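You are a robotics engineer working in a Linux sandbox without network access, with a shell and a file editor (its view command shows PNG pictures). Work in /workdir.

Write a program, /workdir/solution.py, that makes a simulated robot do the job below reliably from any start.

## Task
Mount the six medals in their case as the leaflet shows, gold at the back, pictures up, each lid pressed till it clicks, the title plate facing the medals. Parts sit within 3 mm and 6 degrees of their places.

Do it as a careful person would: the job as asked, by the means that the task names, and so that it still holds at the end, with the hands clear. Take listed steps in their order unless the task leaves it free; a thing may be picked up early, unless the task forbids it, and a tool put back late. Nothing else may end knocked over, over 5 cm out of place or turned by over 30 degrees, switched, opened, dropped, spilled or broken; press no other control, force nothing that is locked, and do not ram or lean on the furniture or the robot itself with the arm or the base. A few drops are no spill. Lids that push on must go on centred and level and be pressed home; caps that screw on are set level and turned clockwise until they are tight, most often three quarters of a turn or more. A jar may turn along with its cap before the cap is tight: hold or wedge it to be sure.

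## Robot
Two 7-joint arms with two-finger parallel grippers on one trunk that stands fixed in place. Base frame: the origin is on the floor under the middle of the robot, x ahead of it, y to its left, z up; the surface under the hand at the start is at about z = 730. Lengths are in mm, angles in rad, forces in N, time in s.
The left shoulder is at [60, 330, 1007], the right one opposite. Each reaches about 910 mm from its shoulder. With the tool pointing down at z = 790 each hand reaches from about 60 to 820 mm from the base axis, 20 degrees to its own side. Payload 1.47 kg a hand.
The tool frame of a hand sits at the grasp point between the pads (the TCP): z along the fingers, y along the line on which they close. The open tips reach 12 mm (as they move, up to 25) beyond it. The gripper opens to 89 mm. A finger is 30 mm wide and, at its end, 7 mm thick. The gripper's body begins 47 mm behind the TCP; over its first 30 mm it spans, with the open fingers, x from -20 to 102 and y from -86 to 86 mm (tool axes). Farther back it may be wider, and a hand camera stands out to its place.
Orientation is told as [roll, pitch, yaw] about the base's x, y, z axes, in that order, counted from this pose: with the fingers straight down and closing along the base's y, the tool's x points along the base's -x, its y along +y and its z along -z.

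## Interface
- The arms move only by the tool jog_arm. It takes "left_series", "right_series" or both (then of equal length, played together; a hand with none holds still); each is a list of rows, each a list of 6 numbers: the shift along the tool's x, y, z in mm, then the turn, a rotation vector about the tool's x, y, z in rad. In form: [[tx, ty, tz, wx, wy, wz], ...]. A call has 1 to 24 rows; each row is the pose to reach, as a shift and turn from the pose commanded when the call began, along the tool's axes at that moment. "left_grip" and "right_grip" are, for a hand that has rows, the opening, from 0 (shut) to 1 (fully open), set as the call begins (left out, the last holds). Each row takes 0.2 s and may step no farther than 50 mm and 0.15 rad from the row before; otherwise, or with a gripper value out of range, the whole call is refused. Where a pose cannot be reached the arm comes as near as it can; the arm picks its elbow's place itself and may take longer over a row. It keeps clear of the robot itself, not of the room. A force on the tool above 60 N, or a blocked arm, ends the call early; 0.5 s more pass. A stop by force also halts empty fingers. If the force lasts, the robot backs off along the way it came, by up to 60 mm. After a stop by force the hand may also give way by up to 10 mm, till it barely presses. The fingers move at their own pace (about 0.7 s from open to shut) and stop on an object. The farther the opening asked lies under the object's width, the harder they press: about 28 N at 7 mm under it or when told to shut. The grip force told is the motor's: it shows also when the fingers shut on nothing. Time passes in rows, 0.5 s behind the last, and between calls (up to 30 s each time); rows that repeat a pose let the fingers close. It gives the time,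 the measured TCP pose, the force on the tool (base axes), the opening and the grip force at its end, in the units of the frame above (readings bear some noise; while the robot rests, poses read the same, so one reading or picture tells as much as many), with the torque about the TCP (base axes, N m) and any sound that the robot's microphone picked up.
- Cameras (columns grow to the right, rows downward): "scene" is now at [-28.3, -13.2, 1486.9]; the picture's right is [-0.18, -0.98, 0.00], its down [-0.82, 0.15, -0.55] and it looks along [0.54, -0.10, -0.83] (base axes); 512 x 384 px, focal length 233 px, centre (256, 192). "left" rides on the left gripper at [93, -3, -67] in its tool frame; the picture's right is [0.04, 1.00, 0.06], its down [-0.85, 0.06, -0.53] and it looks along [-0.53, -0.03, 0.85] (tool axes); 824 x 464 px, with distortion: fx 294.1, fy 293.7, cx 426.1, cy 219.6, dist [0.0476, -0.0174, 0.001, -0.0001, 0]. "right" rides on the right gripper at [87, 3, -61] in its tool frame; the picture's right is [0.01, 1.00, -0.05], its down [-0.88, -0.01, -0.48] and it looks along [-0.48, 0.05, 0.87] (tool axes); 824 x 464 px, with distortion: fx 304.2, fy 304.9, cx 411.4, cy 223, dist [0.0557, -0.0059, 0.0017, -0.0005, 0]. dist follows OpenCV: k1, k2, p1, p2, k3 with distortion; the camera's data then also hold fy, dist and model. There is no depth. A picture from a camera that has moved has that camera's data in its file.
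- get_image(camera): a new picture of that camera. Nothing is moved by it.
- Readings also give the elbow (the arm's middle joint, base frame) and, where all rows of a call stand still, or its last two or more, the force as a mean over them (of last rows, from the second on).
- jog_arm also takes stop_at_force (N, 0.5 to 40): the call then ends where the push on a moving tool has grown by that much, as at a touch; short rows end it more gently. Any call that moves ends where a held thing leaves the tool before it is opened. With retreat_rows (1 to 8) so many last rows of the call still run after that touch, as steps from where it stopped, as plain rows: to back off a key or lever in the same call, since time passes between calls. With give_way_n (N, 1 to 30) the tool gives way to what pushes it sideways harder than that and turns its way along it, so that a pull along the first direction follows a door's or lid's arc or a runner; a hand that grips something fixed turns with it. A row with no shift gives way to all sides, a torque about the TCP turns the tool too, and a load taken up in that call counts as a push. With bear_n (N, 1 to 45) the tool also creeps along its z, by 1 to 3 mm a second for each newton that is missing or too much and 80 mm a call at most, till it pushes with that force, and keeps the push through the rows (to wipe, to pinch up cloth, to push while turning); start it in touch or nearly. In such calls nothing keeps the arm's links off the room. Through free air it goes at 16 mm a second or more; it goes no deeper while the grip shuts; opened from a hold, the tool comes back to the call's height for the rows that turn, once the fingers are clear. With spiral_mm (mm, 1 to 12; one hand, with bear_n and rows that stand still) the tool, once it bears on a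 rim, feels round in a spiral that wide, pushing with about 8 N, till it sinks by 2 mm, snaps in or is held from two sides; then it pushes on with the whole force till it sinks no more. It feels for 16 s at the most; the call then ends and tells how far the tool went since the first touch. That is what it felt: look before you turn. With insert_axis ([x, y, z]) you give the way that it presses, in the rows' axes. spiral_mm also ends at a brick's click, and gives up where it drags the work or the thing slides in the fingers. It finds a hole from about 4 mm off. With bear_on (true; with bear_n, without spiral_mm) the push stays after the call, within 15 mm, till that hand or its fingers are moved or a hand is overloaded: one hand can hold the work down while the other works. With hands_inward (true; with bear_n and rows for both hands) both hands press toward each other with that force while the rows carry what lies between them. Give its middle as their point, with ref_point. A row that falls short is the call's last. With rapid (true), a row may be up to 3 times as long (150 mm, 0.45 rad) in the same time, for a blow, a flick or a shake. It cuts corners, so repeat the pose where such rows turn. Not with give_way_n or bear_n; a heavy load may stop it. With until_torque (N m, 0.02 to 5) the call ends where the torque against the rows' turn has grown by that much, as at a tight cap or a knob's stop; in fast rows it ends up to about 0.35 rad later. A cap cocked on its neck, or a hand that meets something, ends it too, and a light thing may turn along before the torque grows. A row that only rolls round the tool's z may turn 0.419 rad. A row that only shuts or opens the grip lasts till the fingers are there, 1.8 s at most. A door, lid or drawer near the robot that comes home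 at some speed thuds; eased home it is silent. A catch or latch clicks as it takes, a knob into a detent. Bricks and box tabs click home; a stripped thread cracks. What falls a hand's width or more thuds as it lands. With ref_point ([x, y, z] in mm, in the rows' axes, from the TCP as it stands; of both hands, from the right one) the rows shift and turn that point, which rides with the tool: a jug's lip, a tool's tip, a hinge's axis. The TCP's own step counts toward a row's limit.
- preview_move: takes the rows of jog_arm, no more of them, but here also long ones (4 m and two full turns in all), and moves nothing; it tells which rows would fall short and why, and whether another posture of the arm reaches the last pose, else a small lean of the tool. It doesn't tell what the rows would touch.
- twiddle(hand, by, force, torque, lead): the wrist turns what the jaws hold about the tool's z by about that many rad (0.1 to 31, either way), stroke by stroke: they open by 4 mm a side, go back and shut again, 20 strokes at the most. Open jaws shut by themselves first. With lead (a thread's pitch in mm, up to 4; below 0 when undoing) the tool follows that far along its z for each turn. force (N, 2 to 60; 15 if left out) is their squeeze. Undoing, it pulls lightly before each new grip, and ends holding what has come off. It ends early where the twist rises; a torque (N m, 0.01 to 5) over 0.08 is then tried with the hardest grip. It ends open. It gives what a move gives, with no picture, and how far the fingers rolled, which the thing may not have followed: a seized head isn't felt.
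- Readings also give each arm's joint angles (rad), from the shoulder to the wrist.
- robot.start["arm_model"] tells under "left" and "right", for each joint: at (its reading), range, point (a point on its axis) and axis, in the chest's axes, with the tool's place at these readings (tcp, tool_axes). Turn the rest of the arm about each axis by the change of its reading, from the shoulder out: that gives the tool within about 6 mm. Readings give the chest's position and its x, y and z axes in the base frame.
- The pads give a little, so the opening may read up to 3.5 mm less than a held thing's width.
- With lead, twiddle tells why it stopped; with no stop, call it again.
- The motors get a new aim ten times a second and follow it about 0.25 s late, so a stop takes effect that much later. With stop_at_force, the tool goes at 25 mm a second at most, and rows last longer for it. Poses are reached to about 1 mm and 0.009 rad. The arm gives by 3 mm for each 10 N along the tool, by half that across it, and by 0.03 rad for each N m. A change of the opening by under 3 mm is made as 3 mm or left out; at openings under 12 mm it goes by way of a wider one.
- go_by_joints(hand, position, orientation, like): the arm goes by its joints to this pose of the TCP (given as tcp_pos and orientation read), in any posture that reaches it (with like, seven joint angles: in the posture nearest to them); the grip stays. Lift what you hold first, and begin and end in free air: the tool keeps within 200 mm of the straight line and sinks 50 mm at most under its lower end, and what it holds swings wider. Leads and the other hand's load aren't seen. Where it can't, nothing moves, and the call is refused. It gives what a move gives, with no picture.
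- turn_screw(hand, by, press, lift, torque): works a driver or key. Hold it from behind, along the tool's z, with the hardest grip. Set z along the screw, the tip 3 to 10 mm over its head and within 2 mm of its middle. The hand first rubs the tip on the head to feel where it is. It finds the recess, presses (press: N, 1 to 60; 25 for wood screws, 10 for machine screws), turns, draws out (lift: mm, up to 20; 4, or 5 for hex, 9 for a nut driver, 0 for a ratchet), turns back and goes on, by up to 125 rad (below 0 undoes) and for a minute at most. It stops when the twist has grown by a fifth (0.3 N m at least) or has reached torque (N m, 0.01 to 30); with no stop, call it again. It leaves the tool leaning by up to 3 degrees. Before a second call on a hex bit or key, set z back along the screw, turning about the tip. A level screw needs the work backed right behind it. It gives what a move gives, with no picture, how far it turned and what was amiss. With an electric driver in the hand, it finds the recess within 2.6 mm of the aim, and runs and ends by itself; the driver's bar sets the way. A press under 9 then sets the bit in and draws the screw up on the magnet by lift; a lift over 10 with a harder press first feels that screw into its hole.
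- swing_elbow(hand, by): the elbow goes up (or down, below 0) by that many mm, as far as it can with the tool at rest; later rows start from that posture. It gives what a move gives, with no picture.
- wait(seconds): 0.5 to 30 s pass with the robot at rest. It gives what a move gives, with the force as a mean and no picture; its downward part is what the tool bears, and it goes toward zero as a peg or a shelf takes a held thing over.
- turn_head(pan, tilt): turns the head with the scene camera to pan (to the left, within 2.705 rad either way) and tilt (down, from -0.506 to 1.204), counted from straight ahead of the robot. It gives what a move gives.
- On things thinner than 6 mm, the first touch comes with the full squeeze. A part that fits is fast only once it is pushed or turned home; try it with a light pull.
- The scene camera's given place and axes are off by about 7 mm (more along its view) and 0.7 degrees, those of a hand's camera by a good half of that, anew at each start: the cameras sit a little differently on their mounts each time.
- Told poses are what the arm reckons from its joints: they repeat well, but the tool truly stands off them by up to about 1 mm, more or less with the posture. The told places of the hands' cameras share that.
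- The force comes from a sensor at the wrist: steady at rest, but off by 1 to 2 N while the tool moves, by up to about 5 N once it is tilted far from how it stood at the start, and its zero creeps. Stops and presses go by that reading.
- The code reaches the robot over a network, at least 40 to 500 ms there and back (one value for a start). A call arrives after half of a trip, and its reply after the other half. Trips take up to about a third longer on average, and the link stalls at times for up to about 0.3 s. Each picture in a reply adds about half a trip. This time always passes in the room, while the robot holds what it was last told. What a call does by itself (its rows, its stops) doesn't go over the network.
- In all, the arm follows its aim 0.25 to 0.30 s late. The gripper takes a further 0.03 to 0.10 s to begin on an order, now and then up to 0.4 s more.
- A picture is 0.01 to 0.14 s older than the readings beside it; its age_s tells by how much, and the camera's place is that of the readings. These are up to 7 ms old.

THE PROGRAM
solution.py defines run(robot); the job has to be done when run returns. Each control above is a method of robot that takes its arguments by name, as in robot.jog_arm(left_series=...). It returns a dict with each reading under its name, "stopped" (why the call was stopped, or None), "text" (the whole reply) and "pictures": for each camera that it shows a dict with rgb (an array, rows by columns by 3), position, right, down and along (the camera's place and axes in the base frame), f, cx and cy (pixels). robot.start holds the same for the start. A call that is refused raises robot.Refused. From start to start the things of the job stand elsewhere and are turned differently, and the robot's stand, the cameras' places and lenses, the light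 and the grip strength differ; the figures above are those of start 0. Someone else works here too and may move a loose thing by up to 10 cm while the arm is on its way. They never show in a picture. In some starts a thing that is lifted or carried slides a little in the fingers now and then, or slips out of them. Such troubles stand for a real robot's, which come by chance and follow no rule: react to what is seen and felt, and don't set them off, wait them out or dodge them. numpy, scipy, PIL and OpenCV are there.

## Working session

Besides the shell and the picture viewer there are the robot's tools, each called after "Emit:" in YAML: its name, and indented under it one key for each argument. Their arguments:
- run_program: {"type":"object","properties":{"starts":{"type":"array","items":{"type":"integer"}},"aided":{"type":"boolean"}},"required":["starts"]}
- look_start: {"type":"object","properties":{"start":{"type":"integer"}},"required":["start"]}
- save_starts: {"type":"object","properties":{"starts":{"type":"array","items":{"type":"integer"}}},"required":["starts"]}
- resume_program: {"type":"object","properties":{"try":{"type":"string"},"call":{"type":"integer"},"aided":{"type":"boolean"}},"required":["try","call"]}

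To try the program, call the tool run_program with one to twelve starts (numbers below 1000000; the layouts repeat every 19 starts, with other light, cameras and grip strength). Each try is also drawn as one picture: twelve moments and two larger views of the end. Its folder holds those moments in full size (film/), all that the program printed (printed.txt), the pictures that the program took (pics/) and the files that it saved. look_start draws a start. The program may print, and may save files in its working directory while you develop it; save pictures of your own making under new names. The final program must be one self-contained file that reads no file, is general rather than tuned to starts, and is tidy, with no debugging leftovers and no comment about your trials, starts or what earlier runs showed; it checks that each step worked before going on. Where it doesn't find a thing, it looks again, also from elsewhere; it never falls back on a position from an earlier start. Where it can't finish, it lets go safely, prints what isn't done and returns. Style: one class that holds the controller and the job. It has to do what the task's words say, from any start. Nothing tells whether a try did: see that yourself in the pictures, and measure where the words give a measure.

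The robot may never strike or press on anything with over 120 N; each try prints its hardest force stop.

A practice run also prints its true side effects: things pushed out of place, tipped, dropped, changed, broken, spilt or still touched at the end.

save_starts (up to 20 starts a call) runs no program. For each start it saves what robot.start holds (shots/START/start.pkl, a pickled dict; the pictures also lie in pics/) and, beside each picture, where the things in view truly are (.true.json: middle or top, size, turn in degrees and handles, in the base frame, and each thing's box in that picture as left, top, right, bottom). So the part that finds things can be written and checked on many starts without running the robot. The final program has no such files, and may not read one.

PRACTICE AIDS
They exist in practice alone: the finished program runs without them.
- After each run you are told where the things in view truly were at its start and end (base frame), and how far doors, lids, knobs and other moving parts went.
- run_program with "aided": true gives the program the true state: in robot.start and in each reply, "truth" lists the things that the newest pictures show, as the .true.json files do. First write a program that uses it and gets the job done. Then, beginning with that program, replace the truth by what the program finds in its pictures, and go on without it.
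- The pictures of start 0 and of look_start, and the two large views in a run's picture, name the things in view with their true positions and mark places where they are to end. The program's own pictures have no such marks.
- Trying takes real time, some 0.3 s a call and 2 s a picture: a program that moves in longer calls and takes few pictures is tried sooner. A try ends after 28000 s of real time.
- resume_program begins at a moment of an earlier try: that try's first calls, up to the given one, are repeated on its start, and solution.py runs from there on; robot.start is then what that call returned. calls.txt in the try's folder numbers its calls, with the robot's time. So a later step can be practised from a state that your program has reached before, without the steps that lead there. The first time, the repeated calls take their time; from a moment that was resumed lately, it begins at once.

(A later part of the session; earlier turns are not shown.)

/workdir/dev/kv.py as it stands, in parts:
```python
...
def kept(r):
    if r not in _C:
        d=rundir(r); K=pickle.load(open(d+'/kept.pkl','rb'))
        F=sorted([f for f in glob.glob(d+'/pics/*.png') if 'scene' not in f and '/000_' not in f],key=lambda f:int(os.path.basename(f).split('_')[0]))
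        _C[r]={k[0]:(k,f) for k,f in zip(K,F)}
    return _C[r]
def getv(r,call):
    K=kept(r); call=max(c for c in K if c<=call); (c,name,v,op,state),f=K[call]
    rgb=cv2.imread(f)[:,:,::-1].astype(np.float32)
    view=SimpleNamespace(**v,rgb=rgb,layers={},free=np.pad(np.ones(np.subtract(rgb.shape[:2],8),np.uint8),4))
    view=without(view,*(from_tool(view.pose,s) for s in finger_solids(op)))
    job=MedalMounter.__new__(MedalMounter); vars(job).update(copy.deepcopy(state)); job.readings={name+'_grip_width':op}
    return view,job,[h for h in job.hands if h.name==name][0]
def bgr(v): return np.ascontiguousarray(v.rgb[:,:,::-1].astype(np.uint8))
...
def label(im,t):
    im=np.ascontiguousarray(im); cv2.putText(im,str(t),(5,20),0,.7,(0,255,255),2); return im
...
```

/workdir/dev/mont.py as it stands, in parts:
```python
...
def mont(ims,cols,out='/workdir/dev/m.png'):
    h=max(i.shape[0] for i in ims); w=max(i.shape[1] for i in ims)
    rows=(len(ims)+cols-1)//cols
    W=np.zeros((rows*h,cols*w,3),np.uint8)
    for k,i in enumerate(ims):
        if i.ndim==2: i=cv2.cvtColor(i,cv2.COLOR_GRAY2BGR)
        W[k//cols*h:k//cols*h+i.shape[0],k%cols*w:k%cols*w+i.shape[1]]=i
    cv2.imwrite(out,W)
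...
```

```bash
cd /workdir/dev && sed -n 340,720p p2_job.py; cat p9_debug.py; cat build.sh
```

```text
                plan.spot = spot
                return plan
        raise RuntimeError("no way was found to take the part")

    # Taking and placing round parts.

    def pick(self, part, plan):
        hand, scale, width = plan.hand, self.scale, 2 * part.radius
        opening = width + np.clip(10 + self.finger_room(part, plan.pose[3]), 5, 12)
        self.travel(hand, lifted(plan.pose, 45.0), 45.0, opening=opening, rest=1)
        self.move(hand, lifted(plan.pose, 18.0), stop_at_force=6.0)
        view = self.look(hand)
        found = fit_part([view], part.kind, part.size, scale, [*part.centre, *part.slant], [3, 3, 0.3, 0.02, 0.02])
        shift = found.values[:3] - part.centre
        log("pick", hand.name, plan.pose, plan.pitch, plan.yaw, plan.cost, "shift", shift, found.score)  #dbg
        if found.score < 0.45 or np.linalg.norm(shift) > 4:
            raise RuntimeError("the part was no longer where it had been")
        goal = shifted(plan.pose, shift)
        part.tried.append(goal[3])
        if self.is_tilted(part):
            self.move(hand, lifted(goal, 6.0), stop_at_force=5.0, rest=0)
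            if self.touch(hand, 6.5):
                self.move(hand, lifted(hand.aim, 0.5 + tip_length(width) - tip_length(opening)), rest=0)
        else:
            ground, stand = self.ground_under(part)
            self.move(hand, lifted(goal, ground + 4 - tip_height(goal, opening)), step=3.0, stop_at_force=5.0, rest=0)
            self.touch(hand, 8.0)
            felt = tip_height(self.pose(hand), self.opening(hand))
            log("  felt", felt - ground, self.readings[hand.name + "_force"], (self.pose(hand) - goal), self.readings[hand.name + "_elbow"])  #dbg
            if abs(felt - ground) > 2.5:
                raise RuntimeError("the fingers did not come down beside the part")
            goal = lifted(goal, felt + stand + PROTRUSION[part.kind] - tip_height(goal, width))
            self.move(hand, goal)
            self.settle(hand, goal, [1.5, 1.5, 0.25 if part.kind in METALS else 0.6, 1, 1, 1])
        self.grip(hand, width - 9)
        log("  gripped", self.opening(hand) - width, self.readings[hand.name + "_gripper_force"], self.readings[hand.name + "_force"], self.pose(hand) - goal)  #dbg
        if not self.holds(hand, width):
            raise RuntimeError("the fingers did not get hold of the part")
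        self.forget(part)
        up = UP @ tool_axes(0.0, plan.pitch)
        centre = plan.offset + up * (HEIGHT[part.kind] * scale / 2 + goal[2] - self.pose(hand)[2])
        hand.held = SimpleNamespace(part=part, width=width, centre=centre, up=up, source=goal)
        self.move(hand, lifted(hand.aim, 14.0), np.r_[lifted(hand.aim, 28.0)[:4], plan.pitch, 0.0], step=7.0, rest=0)

    def holds(self, hand, width):
        return self.readings[hand.name + "_gripper_force"] > 5 and max(width - 4.5, 1) < self.opening(hand) < width + 2

    def let_go(self, hand):
        self.grip(hand, max(self.opening(hand) + 7, 14))
        hand.held = None
        self.move(hand, lifted(hand.aim, 25.0), step=8.0)

    def set_down(self, hand, pose):
        """Lowers what the hand holds till it rests, near that pose, and lets go."""
        self.travel(hand, lifted(pose, 25.0), 45.0, rest=1)
        self.jog(hand, lifted(hand.aim, -19.0), step=3.0, rest=0, stop_at_force=4.0)
        self.touch(hand, 20.0)
        self.let_go(hand)

    def measure_held(self, hand, view):
        """Notes how the part sits between the fingers; gives the middle of its underside."""
        held, axes = hand.held, axes_of(view.pose)
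        start = np.r_[from_tool(view.pose, held.centre), np.cross(UP, axes @ held.up)[:2]]
        found = fit_part([view], held.part.kind, held.part.size, self.scale, start, [2, 2, 0.1, 0.1, 0.1])
        slid = fit_part([view], held.part.kind, held.part.size, self.scale, start, [4, 4, 3, 0.3, 0.3], (16, 10, 6, 4))
        log("  held", held.centre, "->", (found.values[:3] - view.pose[:3]) @ axes, found.values[3:5], found.score, "slid", (slid.values[:3] - view.pose[:3]) @ axes, slid.score)  #dbg
        if slid.score > found.score + 0.1:
            found = slid
        held.centre, held.up = (found.values[:3] - view.pose[:3]) @ axes, part_axes(found.values)[:, 2] @ axes
        if not self.holds(hand, held.width) or found.score < 0.4 or np.linalg.norm(found.values[3:5]) > 0.2:
            raise RuntimeError("the part did not sit well between the fingers")
        return held.centre - held.up * HEIGHT[held.part.kind] * self.scale / 2

    def measure_case(self, view):
        filled = [hole for hole in HOLES if self.stacks[hole]]
        found = fit_case(view, self.case, [5, 5, 0.5, 0.03, 0, 0.002, 0.002], filled)
        log("  case", found.values - self.case, found.score)  #dbg
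        if found.score < 0.55:
            raise RuntimeError("the case was no longer where it had been")
        self.case[[0, 1, 3]] = found.values[[0, 1, 3]]
        return found.values

    def lane_to(self, hole, start):
        """Points that lead to a hole between the two rows, over none of the other holes."""
        side = np.sign((start[:3] - self.case[:3]) @ about_z(self.case[3])[:, 1])
        if side * HOLE_Y[hole[1]] > 50:
            return [self.on_mat(HOLE_X[hole[0]], side * 130.0)]
        lane = np.mean(list(HOLE_X.values())) * self.scale
        return [self.on_mat(lane, side * 130.0), self.on_mat(lane, HOLE_Y[hole[1]] + side * 20.0)]

    def insert(self, hand, plan):
        """Brings the held part down into its seat and lets go of it there."""
        kind = hand.held.part.kind
        rim = UP * (kind != "capsule") * (HEIGHT["capsule"] - HOLE_DEPTH) * self.scale
        enough = -0.8 if kind in METALS else 1.8
        above = hole_centre(self.case, plan.hole) + rim + 18 * UP
        self.travel(hand, pose_for(above, plan.offset, plan.yaw, plan.pitch), 45.0, self.lane_to(plan.hole, hand.aim), rest=3)
        for nudge in [np.zeros(3), np.zeros(3), *(0.8 * ring(4)[0])]:
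            view = self.look(hand)
            underside = self.measure_held(hand, view)
            target = hole_centre(self.measure_case(view), plan.hole) + rim + nudge
            goal = shifted(view.pose, target - from_tool(view.pose, underside))
            self.move(hand, shifted(hand.aim, (lifted(goal, 3.0) - view.pose)[:3]), stop_at_force=5.0)
            self.settle(hand, lifted(goal, 3.0), [0.3, 0.3, 1, 1, 1, 1])
            for force in (2.5, 7.0):
                self.touch(hand, 10.0, force)
                log("  landed", kind, plan.hole, (goal - self.pose(hand))[:3], self.readings[hand.name + "_force"])  #dbg
                if goal[2] - self.pose(hand)[2] > enough:
                    self.let_go(hand)
                    return
            self.move(hand, lifted(hand.aim, 8.0), rest=3)
        raise RuntimeError("the part did not go into its seat")

    def seat_of(self, kind, hole):
        """Where the middle of a mounted part lies."""
        return hole_centre(self.case, hole) + (SEAT_HEIGHT[kind] + HEIGHT[kind] / 2 - HOLE_DEPTH) * self.scale * UP

    def is_seated(self, view, kind, hole):
        seat = self.seat_of(kind, hole)
        found = fit_part([view], kind, hole[1], self.scale, [*seat, 0, 0], [2, 2, 1, 0.1, 0.1], floor=self.case[2])
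        log("  seated?", kind, hole, found.values[:3] - seat, found.values[3:], found.score)  #dbg
        return found.score > 0.5 and np.linalg.norm(found.values[:3] - seat) < 3 and np.linalg.norm(found.values[3:5]) < 0.09

    def press(self, hand, plan):
        """Presses the middle of a lid with shut fingers, harder and harder; tells whether it clicked."""
        top = self.seat_of("lid", plan.hole) + HEIGHT["lid"] / 2 * self.scale * UP
        self.grip(hand, 0.0)
        self.move(hand, pose_for(top + 6 * UP, hold_point(0.0, plan.pitch, 0), hand.aim[3], plan.pitch), stop_at_force=5.0)
        self.touch(hand, 10.0)
        log("  lid top", tip_height(self.pose(hand), self.opening(hand)) - top[2], self.opening(hand))  #dbg
        for force in (12, 20, 30, 42):
            if not self.clicked:
                self.jog(hand, rest=8, bear_n=force, insert_axis=(-UP @ axes_of(hand.aim)).tolist())
                log("  pressed", force, tip_height(self.pose(hand), self.opening(hand)) - top[2], self.readings[hand.name + "_force"], self.clicked)  #dbg
        self.jog(hand, lifted(hand.aim, 30.0), step=10.0)
        self.grip(hand, 60.0)  #dbg
        self.is_seated(self.look(hand), "lid", plan.hole)  #dbg
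        return self.clicked

    def holes_for(self, part):
        below = {"capsule": 0, "lid": 2}.get(part.kind, 1)
        return [(metal, part.size) for metal in METALS
                if len(self.stacks[metal, part.size]) == below and (below != 1 or metal == part.kind)]

    def mount(self, part):
        plan = None if self.is_tilted(part) else self.plan_to_hole(part)
        if plan is None or plan.cost > 6:
            plan = self.plan_to_mat(part)
            log("stage to", plan.spot)  #dbg
            self.pick(part, plan)
            plan.hand.held.source = pose_for(plan.spot, plan.offset, plan.yaw, plan.pitch)
            self.set_down(plan.hand, plan.hand.held.source)
            part.centre, part.tried = plan.spot + 5 * UP, []
            self.loose.append(part)
            return
        self.pick(part, plan)
        self.clicked = False
        self.insert(plan.hand, plan)
        if not self.is_seated(self.look(plan.hand), part.kind, plan.hole):
            log("NOT SEATED")  #dbg
        self.stacks[plan.hole].append(part.kind)
        if part.kind == "lid":
            self.press(plan.hand, plan)

    def mount_all(self, kind):
        holes = [hole for hole in HOLES if kind not in METALS or hole[0] == kind]
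        mishaps = 0
        while mishaps < 5 and any(kind not in self.stacks[hole] for hole in holes):
            active = min(self.hands, key=lambda hand: hand.parked)
            parts = [part for part in self.loose if part.kind == kind and (self.holes_for(part) or not part.sure)]
            try:
                if not parts:
                    mishaps += 2
                    for hand in self.hands:
                        self.survey(hand, 15.0 * mishaps)
                    continue
                part = min(parts, key=lambda p: np.linalg.norm(p.centre - active.aim[:3]) + 1000 * len(p.tried)
                           + 400 * (self.nearer_hand(p.centre) is not active) + 800 * (p.score < 0.65))
                if self.inspect(self.nearer_hand(part.centre), part) and part.kind == kind and self.holes_for(part):
                    self.mount(part)
            except RuntimeError as trouble:
                print(f"{kind}: {str(trouble)[:100]}; looking again")
                log("TROUBLE", trouble)  #dbg
                mishaps += 1
                self.recover()

    def recover(self):
        for hand in self.hands:
            if hand.parked:
                continue
            self.look(hand)  #dbg
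            if hand.held and self.holds(hand, hand.held.width):
                self.set_down(hand, hand.held.source)
            else:
                self.let_go(hand)
            self.rise(hand, 60.0)
            view = self.look_at(hand, self.case[:3], 280.0, 0.0, 0.0, opening=FULL_OPENING)
            rough = search_case(view, self.case[:3], (240, 280), [self.scale])
            filled = [hole for hole in HOLES if self.stacks[hole]]
            self.case = fit_case(view, rough, [8, 8, 0, 0.05, 0, 0, 0], filled).values

    # The title plate.

    def find_plate(self):
        """The plate's middle, slants and turn, with its x on the lettered side."""
        for x, y in ((-140, 0), (-110, 180), (-110, -180), (-100, 0)):
            ground = self.on_mat(x, y)
            hand = self.nearer_hand(ground)
            self.raise_elbow(hand)
            views = [self.look_at(hand, ground, 260.0, hand.side * yaw, pitch, opening=FULL_OPENING)
                     for yaw, pitch in ((0.0, -0.2), (0.0, 0.35), (1.4, 0.0))]
            plate = search_plate(views, ground, (130, 200), self.scale)
            if plate is None:
                continue
            found = fit_plate(views, self.scale, plate, [3, 3, 0.3, 0, 0.02, 0.05], (4, 3), self.mat + 12)
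            plate, signs = found.values, []
            for side in (1, -1):
                beside = plate[:3] + part_axes(plate) @ [side * 75.0, 0.0, 90.0]
                self.travel(hand, drawn_in(hand, np.r_[beside, plate[5] + hand.side * np.pi / 2, 0.0, 0.0]), rest=3)
                signs.append(lettering(self.look(hand), plate, self.scale))
            log("plate", plate, found.score, np.array(signs) * 100)  #dbg
            if found.score > 0.4 and signs[0] > 0 > signs[1]:
                return np.r_[plate[:3], 0.0, 0.0, plate[5] + np.pi * (sum(signs) < 0)]
        raise RuntimeError("the title plate was not found")

    def over_slot(self, hand, held, case, lean):
        """The pose that sets the held plate's foot on the slot's mouth, its top leaning forward."""
        origin, case_axes = case_frame(case)
        upright = about_z(case[3] + np.pi) @ turned([0.0, lean, 0.0])
        foot = held.centre - held.axes[:, 2] * PLATE_HALF[2] * self.scale
        return unwound(hand, pose_for(origin + case_axes @ SLOT, foot, *tool_angles(upright @ held.axes.T)))

    def plan_plate(self, plate):
        """The most upright grip with which a hand reaches both the plate and the slot."""
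        axes = part_axes(plate)
        foot = plate[:3] - PLATE_HALF[2] * self.scale * UP
        ways = product(np.arange(-0.3, 0.95, 0.15), (0.0, 14.0, -14.0, 28.0, -28.0), (0.0, 0.03, 0.06, 0.09, 0.12))
        for pitch, along, lean in sorted(ways, key=lambda way: 3 * abs(way[0]) + abs(way[1]) / 25 + 400 * way[2] ** 2):
            plans = []
            for hand, quarter in product(self.hands, (1, -1)):
                pose = unwound(hand, pose_for(foot + along * axes[:, 1], hold_point(4.0, pitch, PROTRUSION["plate"]),
                                              plate[5] + quarter * np.pi / 2, pitch))
                held = SimpleNamespace(width=2 * PLATE_HALF[0] * self.scale, source=pose,
                                       centre=(plate[:3] - pose[:3]) @ axes_of(pose), axes=axes_of(pose).T @ axes)
                end = self.over_slot(hand, held, self.case, lean)
                if reaches(hand, pose) and reaches(hand, end):
                    plans.append((max(wrist_turn(hand, pose), wrist_turn(hand, end)), hand, held, lean))
            if plans:
                return min(plans, key=lambda plan: plan[0])[1:]
        raise RuntimeError("no hand reaches both the title plate and the slot")

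    def pick_plate(self, hand, held, plate):
        self.travel(hand, lifted(held.source, 45.0), 60.0, opening=30.0, rest=3)
        self.raise_elbow(hand)
        found = fit_plate([self.look(hand)], self.scale, plate, [3, 3, 0, 0, 0.02, 0.03], floor=self.mat + 12)
        shift = found.values - plate
        log("pick plate", hand.name, held.source, shift, found.score)  #dbg
        if found.score < 0.4:
            raise RuntimeError("the title plate was no longer where it had been")
        held.source = held.source + np.r_[shift[:3], shift[5], 0.0, 0.0]
        self.move(hand, held.source, stop_at_force=4.0, opening=18.0)
        self.settle(hand, held.source, [0.3, 0.3, 0.3, 0.006, 0.006, 0.01])
        self.grip(hand, 0.0)
        log("  gripped", self.opening(hand), self.readings[hand.name + "_gripper_force"], self.readings[hand.name + "_force"], self.pose(hand) - held.source)  #dbg
        if not self.holds(hand, held.width):
            raise RuntimeError("the fingers did not get hold of the title plate")
        hand.held = held
        self.move(hand, lifted(hand.aim, 18.0), step=4.0, rest=0)

    def measure_plate(self, hand, view):
        held, axes = hand.held, axes_of(view.pose)
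        normal, _, up = (axes @ held.axes).T
        start = np.r_[from_tool(view.pose, held.centre), np.cross(UP, up)[:2], np.arctan2(normal[1], normal[0])]
        found = fit_plate([view], self.scale, start, [1, 1, 0.1, 0.003, 0.003, 0.003], (6, 4))
        log("  held plate", found.values - start, found.score)  #dbg
        if not self.holds(hand, held.width):
            raise RuntimeError("the title plate left the fingers")
        if found.score > 0.4:
            held.centre, held.axes = (found.values[:3] - view.pose[:3]) @ axes, axes.T @ part_axes(found.values)

    def mount_plate(self):
        plate = self.find_plate()
        hand, held, lean = self.plan_plate(plate)
        self.pick_plate(hand, held, plate)
        above = lifted(self.over_slot(hand, held, self.case, lean), 12.0)
        self.travel(hand, above, 58.0, [self.on_mat(-90.0, 0.0)], rest=3)
        for nudge in [np.zeros(3), np.zeros(3), *(0.45 * ring(6)[0]), *(0.9 * ring(8)[0])]:
            view = self.look(hand)
            self.measure_plate(hand, view)
            goal = shifted(self.over_slot(hand, held, self.measure_case(view), lean), nudge)
            self.move(hand, hand.aim + lifted(goal, 2.5) - view.pose, stop_at_force=5.0)
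            self.settle(hand, lifted(goal, 2.5), [0.15, 0.25, 1, 0.004, 0.008, 0.008])
            self.touch(hand, 20.0)
            log("  landed plate", lean, goal - self.pose(hand), self.readings[hand.name + "_force"], self.readings[hand.name + "_torque"])  #dbg
            if goal[2] - self.pose(hand)[2] > 3:
                self.touch(hand, 12.0, 8.0)
                log("  pushed plate", goal - self.pose(hand), self.readings[hand.name + "_force"])  #dbg
                self.let_go(hand)
                self.look(hand)  #dbg
                return
            self.move(hand, lifted(hand.aim, 5.0), rest=3)
        raise RuntimeError("the title plate did not go into its slot")

    def run(self):
        for hand in self.hands:
            self.look(hand)
            self.park(hand)
        self.spot_case()
        self.mat = self.case[2] - CASE_HEIGHT
        for hand in self.hands:
            self.calibrate(hand)
            self.survey(hand)
        points = np.array([part.centre for part in self.loose if part.score > 0.65] + [self.on_mat(120, 0)])
        self.area = points.min(0), points.max(0)
        for kind in ("capsule", "gold", "silver", "lid"):
            self.mount_all(kind)
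        self.mount_plate()
        for hand in self.hands:
            self.park(hand)


def run(robot):
    MedalMounter(robot).run()


import pickle, copy, traceback, time as _time
np.set_printoptions(suppress=True, precision=3, linewidth=250)
_LOG = []; _KEPT = []; _STATE = SimpleNamespace(calls=0, t=0.0, cost={})
def _fmt(a):
    if isinstance(a, (float, np.floating)): return f"{a:.2f}"
    if isinstance(a, np.ndarray) and a.ndim == 1: return "[" + " ".join(f"{v:.2f}" if i < 3 else f"{v:.3f}" for i, v in enumerate(a)) + "]"
    if isinstance(a, tuple): return "(" + " ".join(map(_fmt, a)) + ")"
    if isinstance(a, SimpleNamespace): return "{" + " ".join(f"{k}={_fmt(v)}" for k, v in vars(a).items() if k not in ("view", "hand")) + "}"
    return str(a)
def log(*a): _LOG.append(f"{_STATE.calls:4d} " + " ".join(map(_fmt, a)))
def extra(r):
    return [l for l in r.get("text", "").split("\n") if not l.startswith(("left_", "right_", "time", "chest", "head", "left joints", "right joints"))]
def keep(job, hand, view):
    state = copy.deepcopy({k: v for k, v in vars(job).items() if k not in ("robot", "readings", "views")})
    v = {k: v for k, v in vars(view).items() if k not in ("rgb", "layers", "free")}
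    _KEPT.append((_STATE.calls, hand.name, v, job.opening(hand), state))
_SEEN = []
def _truth(r):
    t = r.get("truth")
    if not t: return
    try:
        for th in (t.get("things", sum([v["things"] if isinstance(v, dict) else v for v in t.values() if isinstance(v, (list, dict))], [])) if isinstance(t, dict) else t):
            c = np.array(th.get("centre") or th.get("top"), float)
            if not any(n == th["name"] and np.linalg.norm(c - o) < 2.5 and abs(k - th["tilt"]) < 4 for n, o, k in _SEEN):
                _SEEN.append((th["name"], c, th["tilt"])); log("      TRUE", th["name"], c.tolist(), th["yaw"], th["tilt"])
    except Exception as e:
        if len(_LOG) < 50: log("truth?", repr(e), str(t)[:300])
class _Proxy:
    def __init__(s, r): s._r = r; s.start = r.start; s.Refused = r.Refused
    def __getattr__(s, n):
        def call(**k):
            t = _time.time(); r = getattr(s._r, n)(**k); _STATE.calls += 1; _STATE.cost[n] = round(_STATE.cost.get(n, 0) + _time.time() - t, 1)
            if n != "get_image":
                e = [l[:200] for l in extra(r) if "as much as was asked" not in l and "mean" not in l and "stops so far" not in l and not l.startswith("truth")]
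                if e: log("      <" + n + ">", e)
                _STATE.t = r.get("time", _STATE.t)
            _truth(r)
            return r
        return call
def run(robot):
    t = _time.time()
    try: MedalMounter(_Proxy(robot)).run()
    except Exception: log(traceback.format_exc()); print(traceback.format_exc()[-600:])
    print("calls", _STATE.calls, "sim", _STATE.t, "real", round(_time.time() - t), "cpu", round(_time.process_time()), _STATE.cost)
    open("log.txt", "w").write("\n".join(_LOG) + "\n"); pickle.dump(_KEPT, open("kept.pkl", "wb"))
#!/bin/sh
# build.sh [final]
cd /workdir/dev
if [ "$1" = final ]; then cat p1_vision.py p2_job.py | grep -v '#dbg$' > ../solution.py; else cat p1_vision.py p2_job.py p9_debug.py > ../solution.py; fi
cat p1_vision.py p2_job.py p9_debug.py > cur.py; python3 -m py_compile ../solution.py; rm -rf ../__pycache__; wc -l ../solution.py
```

View /workdir/start0/pics/000_scene.png

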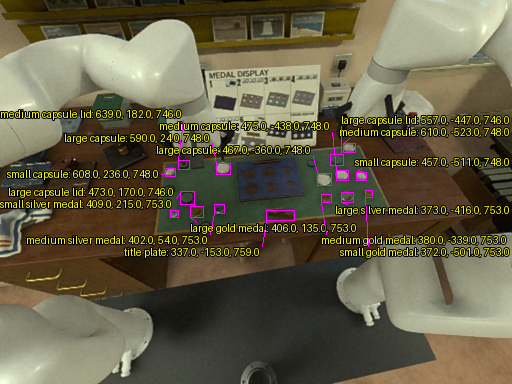

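```bash
cd /workdir && ls runs | tail -30; ls runs/008_start1; cd dev; ls; cat kv.py lay.py truth.py t15.py lg.sh
```

```text
002_start0
003_start0
004_start0
005_start1
005_start16
005_start9
007_start7
008_start1
008_start7
009_start0
009_start10
009_start11
009_start14
009_start18
009_start2
009_start3
009_start4
009_start5
009_start6
009_start8
009_start9
calls.txt
film
film.png
kept.pkl
log.txt
pics
printed.txt
solution.py
ba.py
base.py
build.sh
cal_005_start1.pkl
cal_005_start16.pkl
cal_005_start9.pkl
cur.py
dims.py
faces.pkl
geo.py
ident.pkl
kin.py
kv.py
lay.py
lg.sh
m.png
m1.png
mont.py
p1_v008.bak
p1_v009.bak
p1_vision.py
p2_job.py
p2_v008.bak
p2_v009.bak
p9_debug.py
pictures.txt
t1.py
t10.py
t11.py
t12.py
t13.py
t14.py
t15.py
t16.py
t17.py
t18.py
t19.py
t2.py
t3.py
t4.py
t5.py
t6.py
t7.py
t8.py
t9.py
truth.py
zoom.py
"""kv.py RUN call call ... : montage of kept views (cropped round the fingers with -c)"""
import sys,glob,pickle,os
from cur import *
import cur
from mont import mont
def rundir(r): return glob.glob(f'/workdir/runs/{r}*')[0] if not os.path.isdir(f'/workdir/runs/{r}') else f'/workdir/runs/{r}'
_C={}
def kept(r):
    if r not in _C:
        d=rundir(r); K=pickle.load(open(d+'/kept.pkl','rb'))
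        F=sorted([f for f in glob.glob(d+'/pics/*.png') if 'scene' not in f and '/000_' not in f],key=lambda f:int(os.path.basename(f).split('_')[0]))
        _C[r]={k[0]:(k,f) for k,f in zip(K,F)}
    return _C[r]
def getv(r,call):
    K=kept(r); call=max(c for c in K if c<=call); (c,name,v,op,state),f=K[call]
    rgb=cv2.imread(f)[:,:,::-1].astype(np.float32)
    view=SimpleNamespace(**v,rgb=rgb,layers={},free=np.pad(np.ones(np.subtract(rgb.shape[:2],8),np.uint8),4))
    view=without(view,*(from_tool(view.pose,s) for s in finger_solids(op)))
    job=MedalMounter.__new__(MedalMounter); vars(job).update(copy.deepcopy(state)); job.readings={name+'_grip_width':op}
    return view,job,[h for h in job.hands if h.name==name][0]
def bgr(v): return np.ascontiguousarray(v.rgb[:,:,::-1].astype(np.uint8))
def crop(v,im,point,half=(110,130),k=2,pts=()):
    c=project(v,np.array(point,float)); M=np.array([[-k,0,k*(c[0]+half[1])],[0,-k,k*(c[1]+half[0])]])
    o=cv2.warpAffine(im,M,(int(2*half[1]*k),int(2*half[0]*k)),flags=cv2.INTER_CUBIC)
    for P,col in pts:
        for u in (project(v,P) if P.shape[1]==3 else P): cv2.circle(o,tuple(np.round(M@np.r_[u,1]).astype(int).tolist()),1,col,-1)
    return o
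def label(im,t):
    im=np.ascontiguousarray(im); cv2.putText(im,str(t),(5,20),0,.7,(0,255,255),2); return im
if __name__=='__main__':
    a=sys.argv[1:]; c='-c' in a; a=[x for x in a if x!='-c']; ims=[]
    for n in a[1:]:
        v,j,h=getv(a[0],int(n))
        ims.append(label(crop(v,bgr(v),from_tool(v.pose,np.array([0,0,30.])),k=1.5) if c else bgr(v)[::-1,::-1],n))
    mont(ims,4 if c else 2)
from cur import *
from truth import truth
def layout(s):
    T=truth(s); M=np.array([t['centre'] for t in T if 'medal' in t['name']])
    sc=np.mean([t['size'][0]/(2*CAPSULE_RADIUS[SIZES.index(t['name'].split()[0])]) for t in T if 'capsule' in t['name']])
    return T,M,sc
def case_of(s):
    T,M,sc=layout(s)
    k=np.polyfit(M[:,1],M[:,0],1)[0]; yaw=-np.arctan(k); R=about_z(yaw); L=M@R
    mid=[t['centre'] for t in T if 'plate' in t['name']]; mid=(np.array(mid[0])@R)[1] if mid else L[:,1].mean()
    ys=[l[1]-np.sign(l[1]-mid)*{'medium':193,'large':276,'small':358}[t['name'].split()[0]]*sc for l,t in zip(L,[t for t in T if 'medal' in t['name']])]
    c=R@[L[:,0].mean()+118*sc,np.mean(ys),L[:,2].mean()+(17.3-10.5)*sc]
    return np.r_[c,yaw,sc,0,0]
if __name__=='__main__':
    for s in range(19):
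        c=case_of(s); o,a=case_frame(c); slot=o+a@SLOT
        print(s,len(layout(s)[1]),c[:5].round(2),'slot',slot[:2].round(),[int(np.linalg.norm((slot-SHOULDER*[1,k,1])[:2])) for k in (1,-1)])
    h=SimpleNamespace(side=-1,shoulder=SHOULDER*[1,-1,1])
    for yaw in (-3.257,-2.98,-2.84,-2.3): print(overreach(h,np.array([571,135,816,yaw,-.16,0])),wrist_turn(h,np.array([571,135,816,yaw,-.16,0])))
import json,glob,pickle
def truth(s):
    out=[]
    for c in ('scene','left','right'):
        for t in json.load(open(f'/workdir/shots/{s}/pics/000_{c}.true.json'))['things']:
            k=t.get('centre') or t.get('top')
            if not any(o['name']==t['name'] and (o.get('centre') or o.get('top'))==k for o in out): out.append(t)
    return out
if __name__=='__main__':
    import sys
    for s in map(int,sys.argv[1:]):
        d=pickle.load(open(f'/workdir/shots/{s}/start.pkl','rb'))
        print('==',s,d['left_tcp_pos'],d['right_tcp_pos'],d['head pan, tilt'])
        for t in sorted(truth(s),key=lambda t:t['name']):
            print('  ',t['name'],t.get('centre'),t['size'],t['yaw'],t['tilt'],t['foot_top_z'],{k:v for k,v in t.items() if k not in('name','centre','size','yaw','tilt','foot_top_z','box')} or '')
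from lay import *
def job_of(s):
    j=MedalMounter.__new__(MedalMounter); j.case=case_of(s)
    try: j.mat=j.case[2]-17.3*j.case[4]
    except AttributeError: pass
    j.hands=[SimpleNamespace(name=n,side=k,shoulder=SHOULDER*[1,k,1],parked=True) for n,k in SIDE.items()]
    return j
if __name__=='__main__':
  for s in (9,14,11,8,6):
    j=job_of(s); t=[t for t in truth(s) if 'plate' in t['name']][0]
    plate=np.r_[t['centre'],0,0,np.radians(t['yaw']-90)]; axes=part_axes(plate); foot=plate[:3]-17.3*j.scale*UP
    for hand,q in product(j.hands,(1,-1)):
        row=[]
        for pitch in (-.6,-.3,0,.3,.6,.9):
            best=None
            for along in (0,28,-28):
                pose=unwound(hand,pose_for(foot+along*axes[:,1],hold_point(4.,pitch,18),plate[5]+q*np.pi/2,pitch))
                held=SimpleNamespace(centre=(plate[:3]-pose[:3])@axes_of(pose),axes=axes_of(pose).T@axes)
                e=[j.over_slot(hand,held,j.case,l) for l in (0,.1)]
                r=(round(overreach(hand,e[0])),round(overreach(hand,e[1])),round(overreach(hand,pose)))
                best=min(best or r,r)
            row.append(best)
        print(s,hand.name[0],q,'w%.1f>%.1f'%(wrist_turn(hand,pose),wrist_turn(hand,e[0])),row)
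#!/bin/sh
# lg.sh RUN from to
awk -v a=$2 -v b=$3 '$1>=a && $1<=b' /workdir/runs/$1/log.txt | grep -v -E "option|settle" | sed -e "s/; the commanded pose[^']*//" | cut -c1-${4:-210}
```

View /workdir/runs/008_start1/film.png

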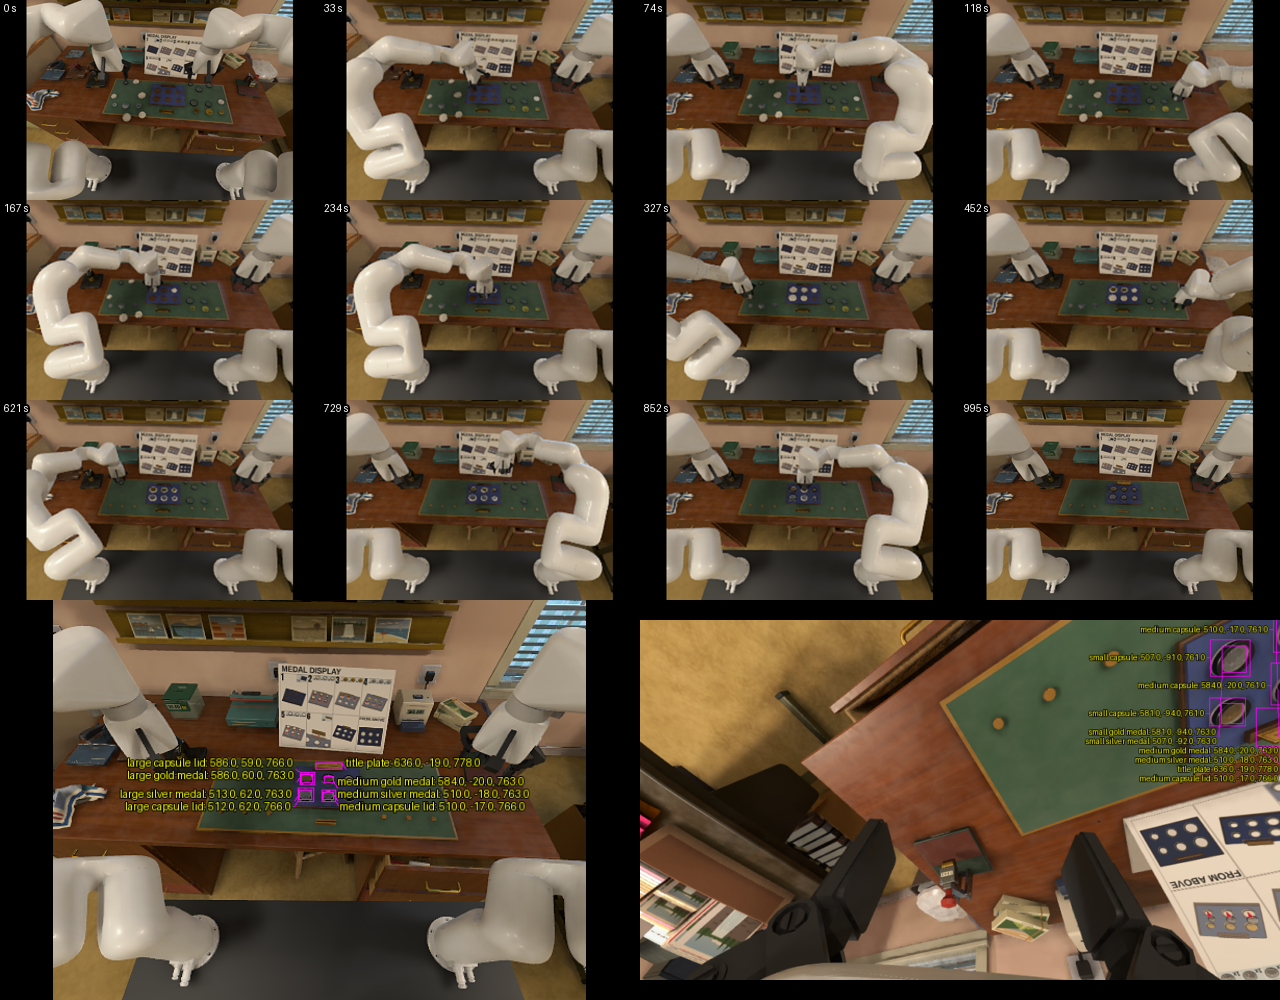

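```bash
cd /workdir/dev && ./lg.sh 008_start1 0 200 190 | head -90
```

```text
   8   sighting [557.57 -19.24 762.39 -0.032 1.000 -0.008 0.000] 0.93
  10   sighting [556.47 -18.08 761.67 -0.035 1.000 -0.011 -0.003] 0.96
  12   sighting [559.88 -16.75 759.70 -0.032 1.013 -0.003 -0.008] 0.97
  14   sighting [559.73 -15.38 760.24 -0.032 1.007 0.004 -0.008] 0.89
  16   sighting [558.40 -13.77 760.28 -0.030 1.007 0.005 -0.001] 0.97
  18   sighting [560.02 -15.66 760.32 -0.030 1.007 0.000 -0.007] 0.96
  22   sighting [557.93 -17.28 760.97 -0.032 1.007 -0.010 -0.004] 0.85
  22 calibrated left [0.83 -0.61 1.35 0.004 0.007 0.007] [557.43 -16.07 758.72 -0.035 1.006 -0.000 0.002] 0.12
  30  disc [364.79 246.62 749.31] 28.17 0.97 (capsule 0 0.75)
  30  disc [384.39 147.46 749.31] 25.15 0.98 (capsule 1 0.89)
  30  disc [545.69 171.72 749.31] 29.18 0.98 (capsule 0 0.84)
  30  disc [526.70 372.97 749.31] 21.13 0.97 (capsule 2 0.77)
  30  disc [451.79 348.62 749.31] 15.09 0.96 (silver 2 0.80)
  30  disc [448.79 269.62 749.31] 23.14 0.92 (silver 0 0.91)
  30  disc [453.39 181.46 749.31] 20.12 0.96 (silver 1 0.86)
  30  disc [665.70 313.97 749.31] 21.13 0.96 (lid 2 0.98)
  30  disc [679.70 235.97 749.31] 26.16 0.95 (capsule 1 0.77)
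  34   sighting [555.51 -15.73 758.32 -0.038 1.000 -0.005 0.002] 0.89
  36   sighting [556.65 -15.42 757.24 -0.038 1.000 -0.003 0.001] 0.98
  38   sighting [557.08 -14.98 756.91 -0.038 1.005 -0.003 0.002] 0.97
  40   sighting [557.83 -15.23 756.65 -0.038 1.008 -0.002 0.002] 0.97
  42   sighting [558.82 -15.11 756.94 -0.038 1.006 -0.000 0.002] 0.97
  44   sighting [557.52 -14.64 757.15 -0.038 1.005 -0.002 0.000] 0.98
  48   sighting [556.98 -14.98 756.52 -0.038 1.007 -0.003 0.000] 0.87
  48 calibrated right [-1.17 1.49 -1.15 -0.001 0.004 -0.002] [557.56 -15.66 758.70 -0.034 1.006 -0.002 -0.000] 0.13
  56  disc [493.56 -301.19 749.30] 26.16 0.97 (lid 1 0.98)
  56  disc [498.38 -199.63 749.30] 29.18 0.96 (lid 0 0.98)
  56  disc [516.56 -392.19 749.30] 22.14 0.98 (capsule 2 0.78)
  56  disc [429.65 -293.70 749.30] 25.16 0.95 (gold 0 0.94)
  56  disc [429.65 -374.70 749.30] 16.10 0.93 (gold 2 0.87)
  56  disc [434.65 -208.70 749.30] 21.13 0.95 (gold 1 0.92)
  56  disc [622.56 -252.19 749.30] 29.18 0.93 (lid 0 0.97)
  56  disc [668.56 -335.19 749.30] 24.15 0.96 (lid 1 0.97)
  56  disc [675.38 -190.63 749.30] 20.13 0.93 (lid 2 0.94)
  60 inspect capsule 2 [516.92 -392.48 747.97] -> {kind=capsule size=2 radius=19.32 centre=[516.83 -392.26 747.38] slant=[0.01 -0.00] turn=0.00 score=0.88}
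  63 pick right [516.83 -392.26 768.46 -0.465 0.000 0.000] 0.00 -0.03 0.13 shift [0.08 0.10 0.02] 0.93
  65   felt 0.28 [-0.4, -0.2, 0.4] [0.09 -0.24 -3.98 -0.005 0.004 -0.003] [176.1, -512.1, 1211.9]
  67   gripped -0.34 24.70 [-0.3, 0.1, -0.1] [-0.11 -0.04 -0.14 0.004 -0.005 0.000]
  70   held [0.00 0.00 20.93] -> [0.88 -0.13 20.95] [-0.00 0.01] 0.87 slid [0.50 -0.13 21.37] 0.89
  70   case [-0.24 0.02 -0.17 0.001 0.000 -0.001 0.000] 0.90
  72   landed capsule (gold 2) [-0.23 -0.09 2.64] [-0.1, 0.0, 0.4]
  75   seated? capsule (gold 2) [0.29 -0.22 -0.11] [0.00 0.00 0.00] 0.97
  82 inspect capsule 0 [546.01 171.04 748.61] -> {kind=capsule size=0 radius=27.07 centre=[546.26 171.46 747.66] slant=[-0.00 -0.01] turn=0.00 score=0.85}
  85 pick left [546.26 171.46 766.69 0.015 0.000 0.000] 0.00 -0.03 0.01 shift [-0.14 -0.10 0.15] 0.91
  87   felt 0.31 [-0.2, 0.3, -0.4] [-0.01 -0.55 -5.33 -0.001 0.002 0.004] [269.0, 410.1, 1203.0]
  89   gripped -0.14 20.00 [0.0, 0.0, -0.3] [-0.31 0.35 -0.13 -0.003 0.002 -0.005]
  92   held [0.00 0.00 18.90] -> [-0.00 -0.16 18.90] [-0.00 -0.00] 0.90 slid [0.05 -0.15 18.84] 0.90
  92   case [0.30 -0.37 0.40 -0.001 0.000 -0.001 -0.001] 0.88
  98   landed capsule (gold 0) [0.36 0.32 2.76] [-0.1, -0.2, -0.2]
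 101   seated? capsule (gold 0) [-0.18 -0.32 0.67] [-0.00 -0.00 0.00] 0.97
 105 inspect capsule 1 [679.94 235.71 748.23] -> {kind=capsule size=1 radius=23.19 centre=[679.44 235.65 747.92] slant=[0.00 -0.00] turn=0.00 score=0.89}
 108 pick left [679.44 235.65 768.12 0.499 0.000 0.000] 0.00 -0.03 0.52 shift [0.13 -0.24 -0.01] 0.91
 110   felt 0.19 [-0.4, -0.1, 0.1] [-0.18 0.39 -5.02 0.000 0.000 0.002] [315.1, 395.9, 1147.0]
 112   gripped 0.01 20.50 [0.2, -0.1, -0.2] [-0.28 -0.11 -0.18 0.000 0.000 0.002]
 115   held [0.00 0.00 20.02] -> [-0.36 -0.14 20.02] [-0.01 -0.00] 0.88 slid [-0.27 -0.13 19.93] 0.89
 115   case [-0.14 -0.10 0.37 -0.000 0.000 -0.000 -0.000] 0.92
 117   landed capsule (gold 1) [-0.07 0.39 2.69] [-0.3, -0.1, 0.3]
 120   seated? capsule (gold 1) [-0.02 -0.29 0.49] [-0.00 -0.00 0.00] 0.96
 124 inspect capsule 1 [384.85 147.73 748.67] -> {kind=capsule size=1 radius=23.19 centre=[384.77 147.52 748.06] slant=[0.00 -0.00] turn=0.00 score=0.88}
 127 pick left [384.77 147.52 768.26 -0.022 0.000 0.000] 0.00 -0.04 0.00 shift [-0.05 0.38 -0.02] 0.88
 129   felt 0.20 [-0.3, 0.8, 1.1] [0.58 0.41 -5.14 0.001 0.003 0.003] [182.9, 378.0, 1274.0]
 131   gripped -0.29 24.80 [0.3, 0.2, -0.1] [-0.62 0.21 -0.39 -0.000 0.003 0.000]
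 134   held [0.00 0.00 19.81] -> [-0.61 -0.14 19.81] [0.00 -0.00] 0.85 slid [-0.63 -0.14 19.83] 0.85
 134   case [-0.17 0.41 0.26 0.001 0.000 -0.000 -0.000] 0.89
 140   landed capsule (silver 1) [-0.02 -0.19 2.55] [0.1, -0.2, 0.0]
 143   seated? capsule (silver 1) [-0.19 0.26 0.52] [-0.00 0.00 0.00] 0.96
 147 inspect capsule 0 [364.34 246.77 747.93] -> {kind=capsule size=0 radius=27.07 centre=[363.46 246.39 744.35] slant=[-0.02 -0.30] turn=0.00 score=0.80}
 149 stage to [520.26 161.91 741.30]
 152 pick left [351.71 245.42 761.88 0.061 -0.215 0.000] 0.08 -0.03 1.78 shift [-0.24 -0.04 -0.10] 0.89
 155   gripped -0.14 21.30 [-0.3, -0.1, -0.6] [1.23 0.02 -0.28 -0.003 0.006 -0.002]
 165 inspect capsule 0 [520.26 161.91 746.30] -> {kind=capsule size=0 radius=27.07 centre=[520.34 161.10 748.26] slant=[-0.01 0.00] turn=0.00 score=0.87}
 168 pick left [520.34 161.10 767.29 -0.022 0.000 0.000] 0.00 -0.03 0.04 shift [-0.01 0.18 -0.08] 0.91
 170   felt 0.09 [0.3, 0.5, 0.7] [0.17 0.42 -6.01 -0.001 -0.002 0.006] [254.1, 389.0, 1225.0]
 172   gripped -0.14 25.00 [0.5, 0.1, -0.6] [0.07 0.22 0.00 -0.001 -0.003 -0.003]
 175   held [0.00 0.00 19.03] -> [-0.17 -0.13 19.02] [0.00 0.00] 0.85 slid [-0.05 -0.13 18.84] 0.87
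 175   case [0.47 -0.19 0.19 -0.001 0.000 -0.001 -0.001] 0.87
 181   landed capsule (silver 0) [0.19 -0.25 2.73] [0.4, -0.3, -0.3]
 184   seated? capsule (silver 0) [-0.29 0.28 0.59] [-0.00 0.00 0.00] 0.95
 188 inspect capsule 2 [527.34 372.95 747.58] -> {kind=capsule size=2 radius=19.32 centre=[527.03 372.63 748.58] slant=[-0.01 0.00] turn=0.00 score=0.86}
 191 pick left [527.03 372.63 769.65 0.421 0.000 0.000] 0.00 -0.04 0.14 shift [-0.10 0.08 -0.17] 0.88
 193   felt 0.09 [0.0, -0.3, -0.5] [-0.13 -0.01 -5.28 0.005 0.000 -0.004] [197.1, 441.9, 1246.0]
 195   gripped -0.34 25.00 [-0.1, 0.0, -1.1] [-0.33 -0.01 -0.05 -0.004 -0.005 0.003]
 198   held [0.00 0.00 21.02] -> [-0.93 -0.12 21.02] [0.00 0.01] 0.82 slid [-0.91 -0.13 20.96] 0.81
 198   case [-0.51 0.17 0.54 0.001 0.000 0.000 -0.000] 0.91
```

```bash
cd /workdir/dev && cat mont.py && cat > t20.py <<'E'
from kv import *
ims=[]
for s in (0,2,3,4,5,6,8,9,10,11,14,18):
    r=f'009_start{s}'
    K=kept(r); c=min(k for k in K if k>5)
    v,j,h=getv(r,c)
    im=bgr(v)[::-1,::-1]
    ims.append(label(cv2.resize(im[0:200,230:600],None,fx=1.3,fy=1.3,interpolation=cv2.INTER_CUBIC),s))
mont(ims,3)
E
python3 t20.py
```

```text
import sys,pickle,numpy as np,cv2
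def load(f):
    if f.endswith('.pkl'): return pickle.load(open(f,'rb'))['rgb'][:,:,::-1]
    return cv2.imread(f)
def mont(ims,cols,out='/workdir/dev/m.png'):
    h=max(i.shape[0] for i in ims); w=max(i.shape[1] for i in ims)
    rows=(len(ims)+cols-1)//cols
    W=np.zeros((rows*h,cols*w,3),np.uint8)
    for k,i in enumerate(ims):
        if i.ndim==2: i=cv2.cvtColor(i,cv2.COLOR_GRAY2BGR)
        W[k//cols*h:k//cols*h+i.shape[0],k%cols*w:k%cols*w+i.shape[1]]=i
    cv2.imwrite(out,W)
if __name__=='__main__':
    mont([load(f)[::-1,::-1] for f in sys.argv[2:]],int(sys.argv[1]))
```

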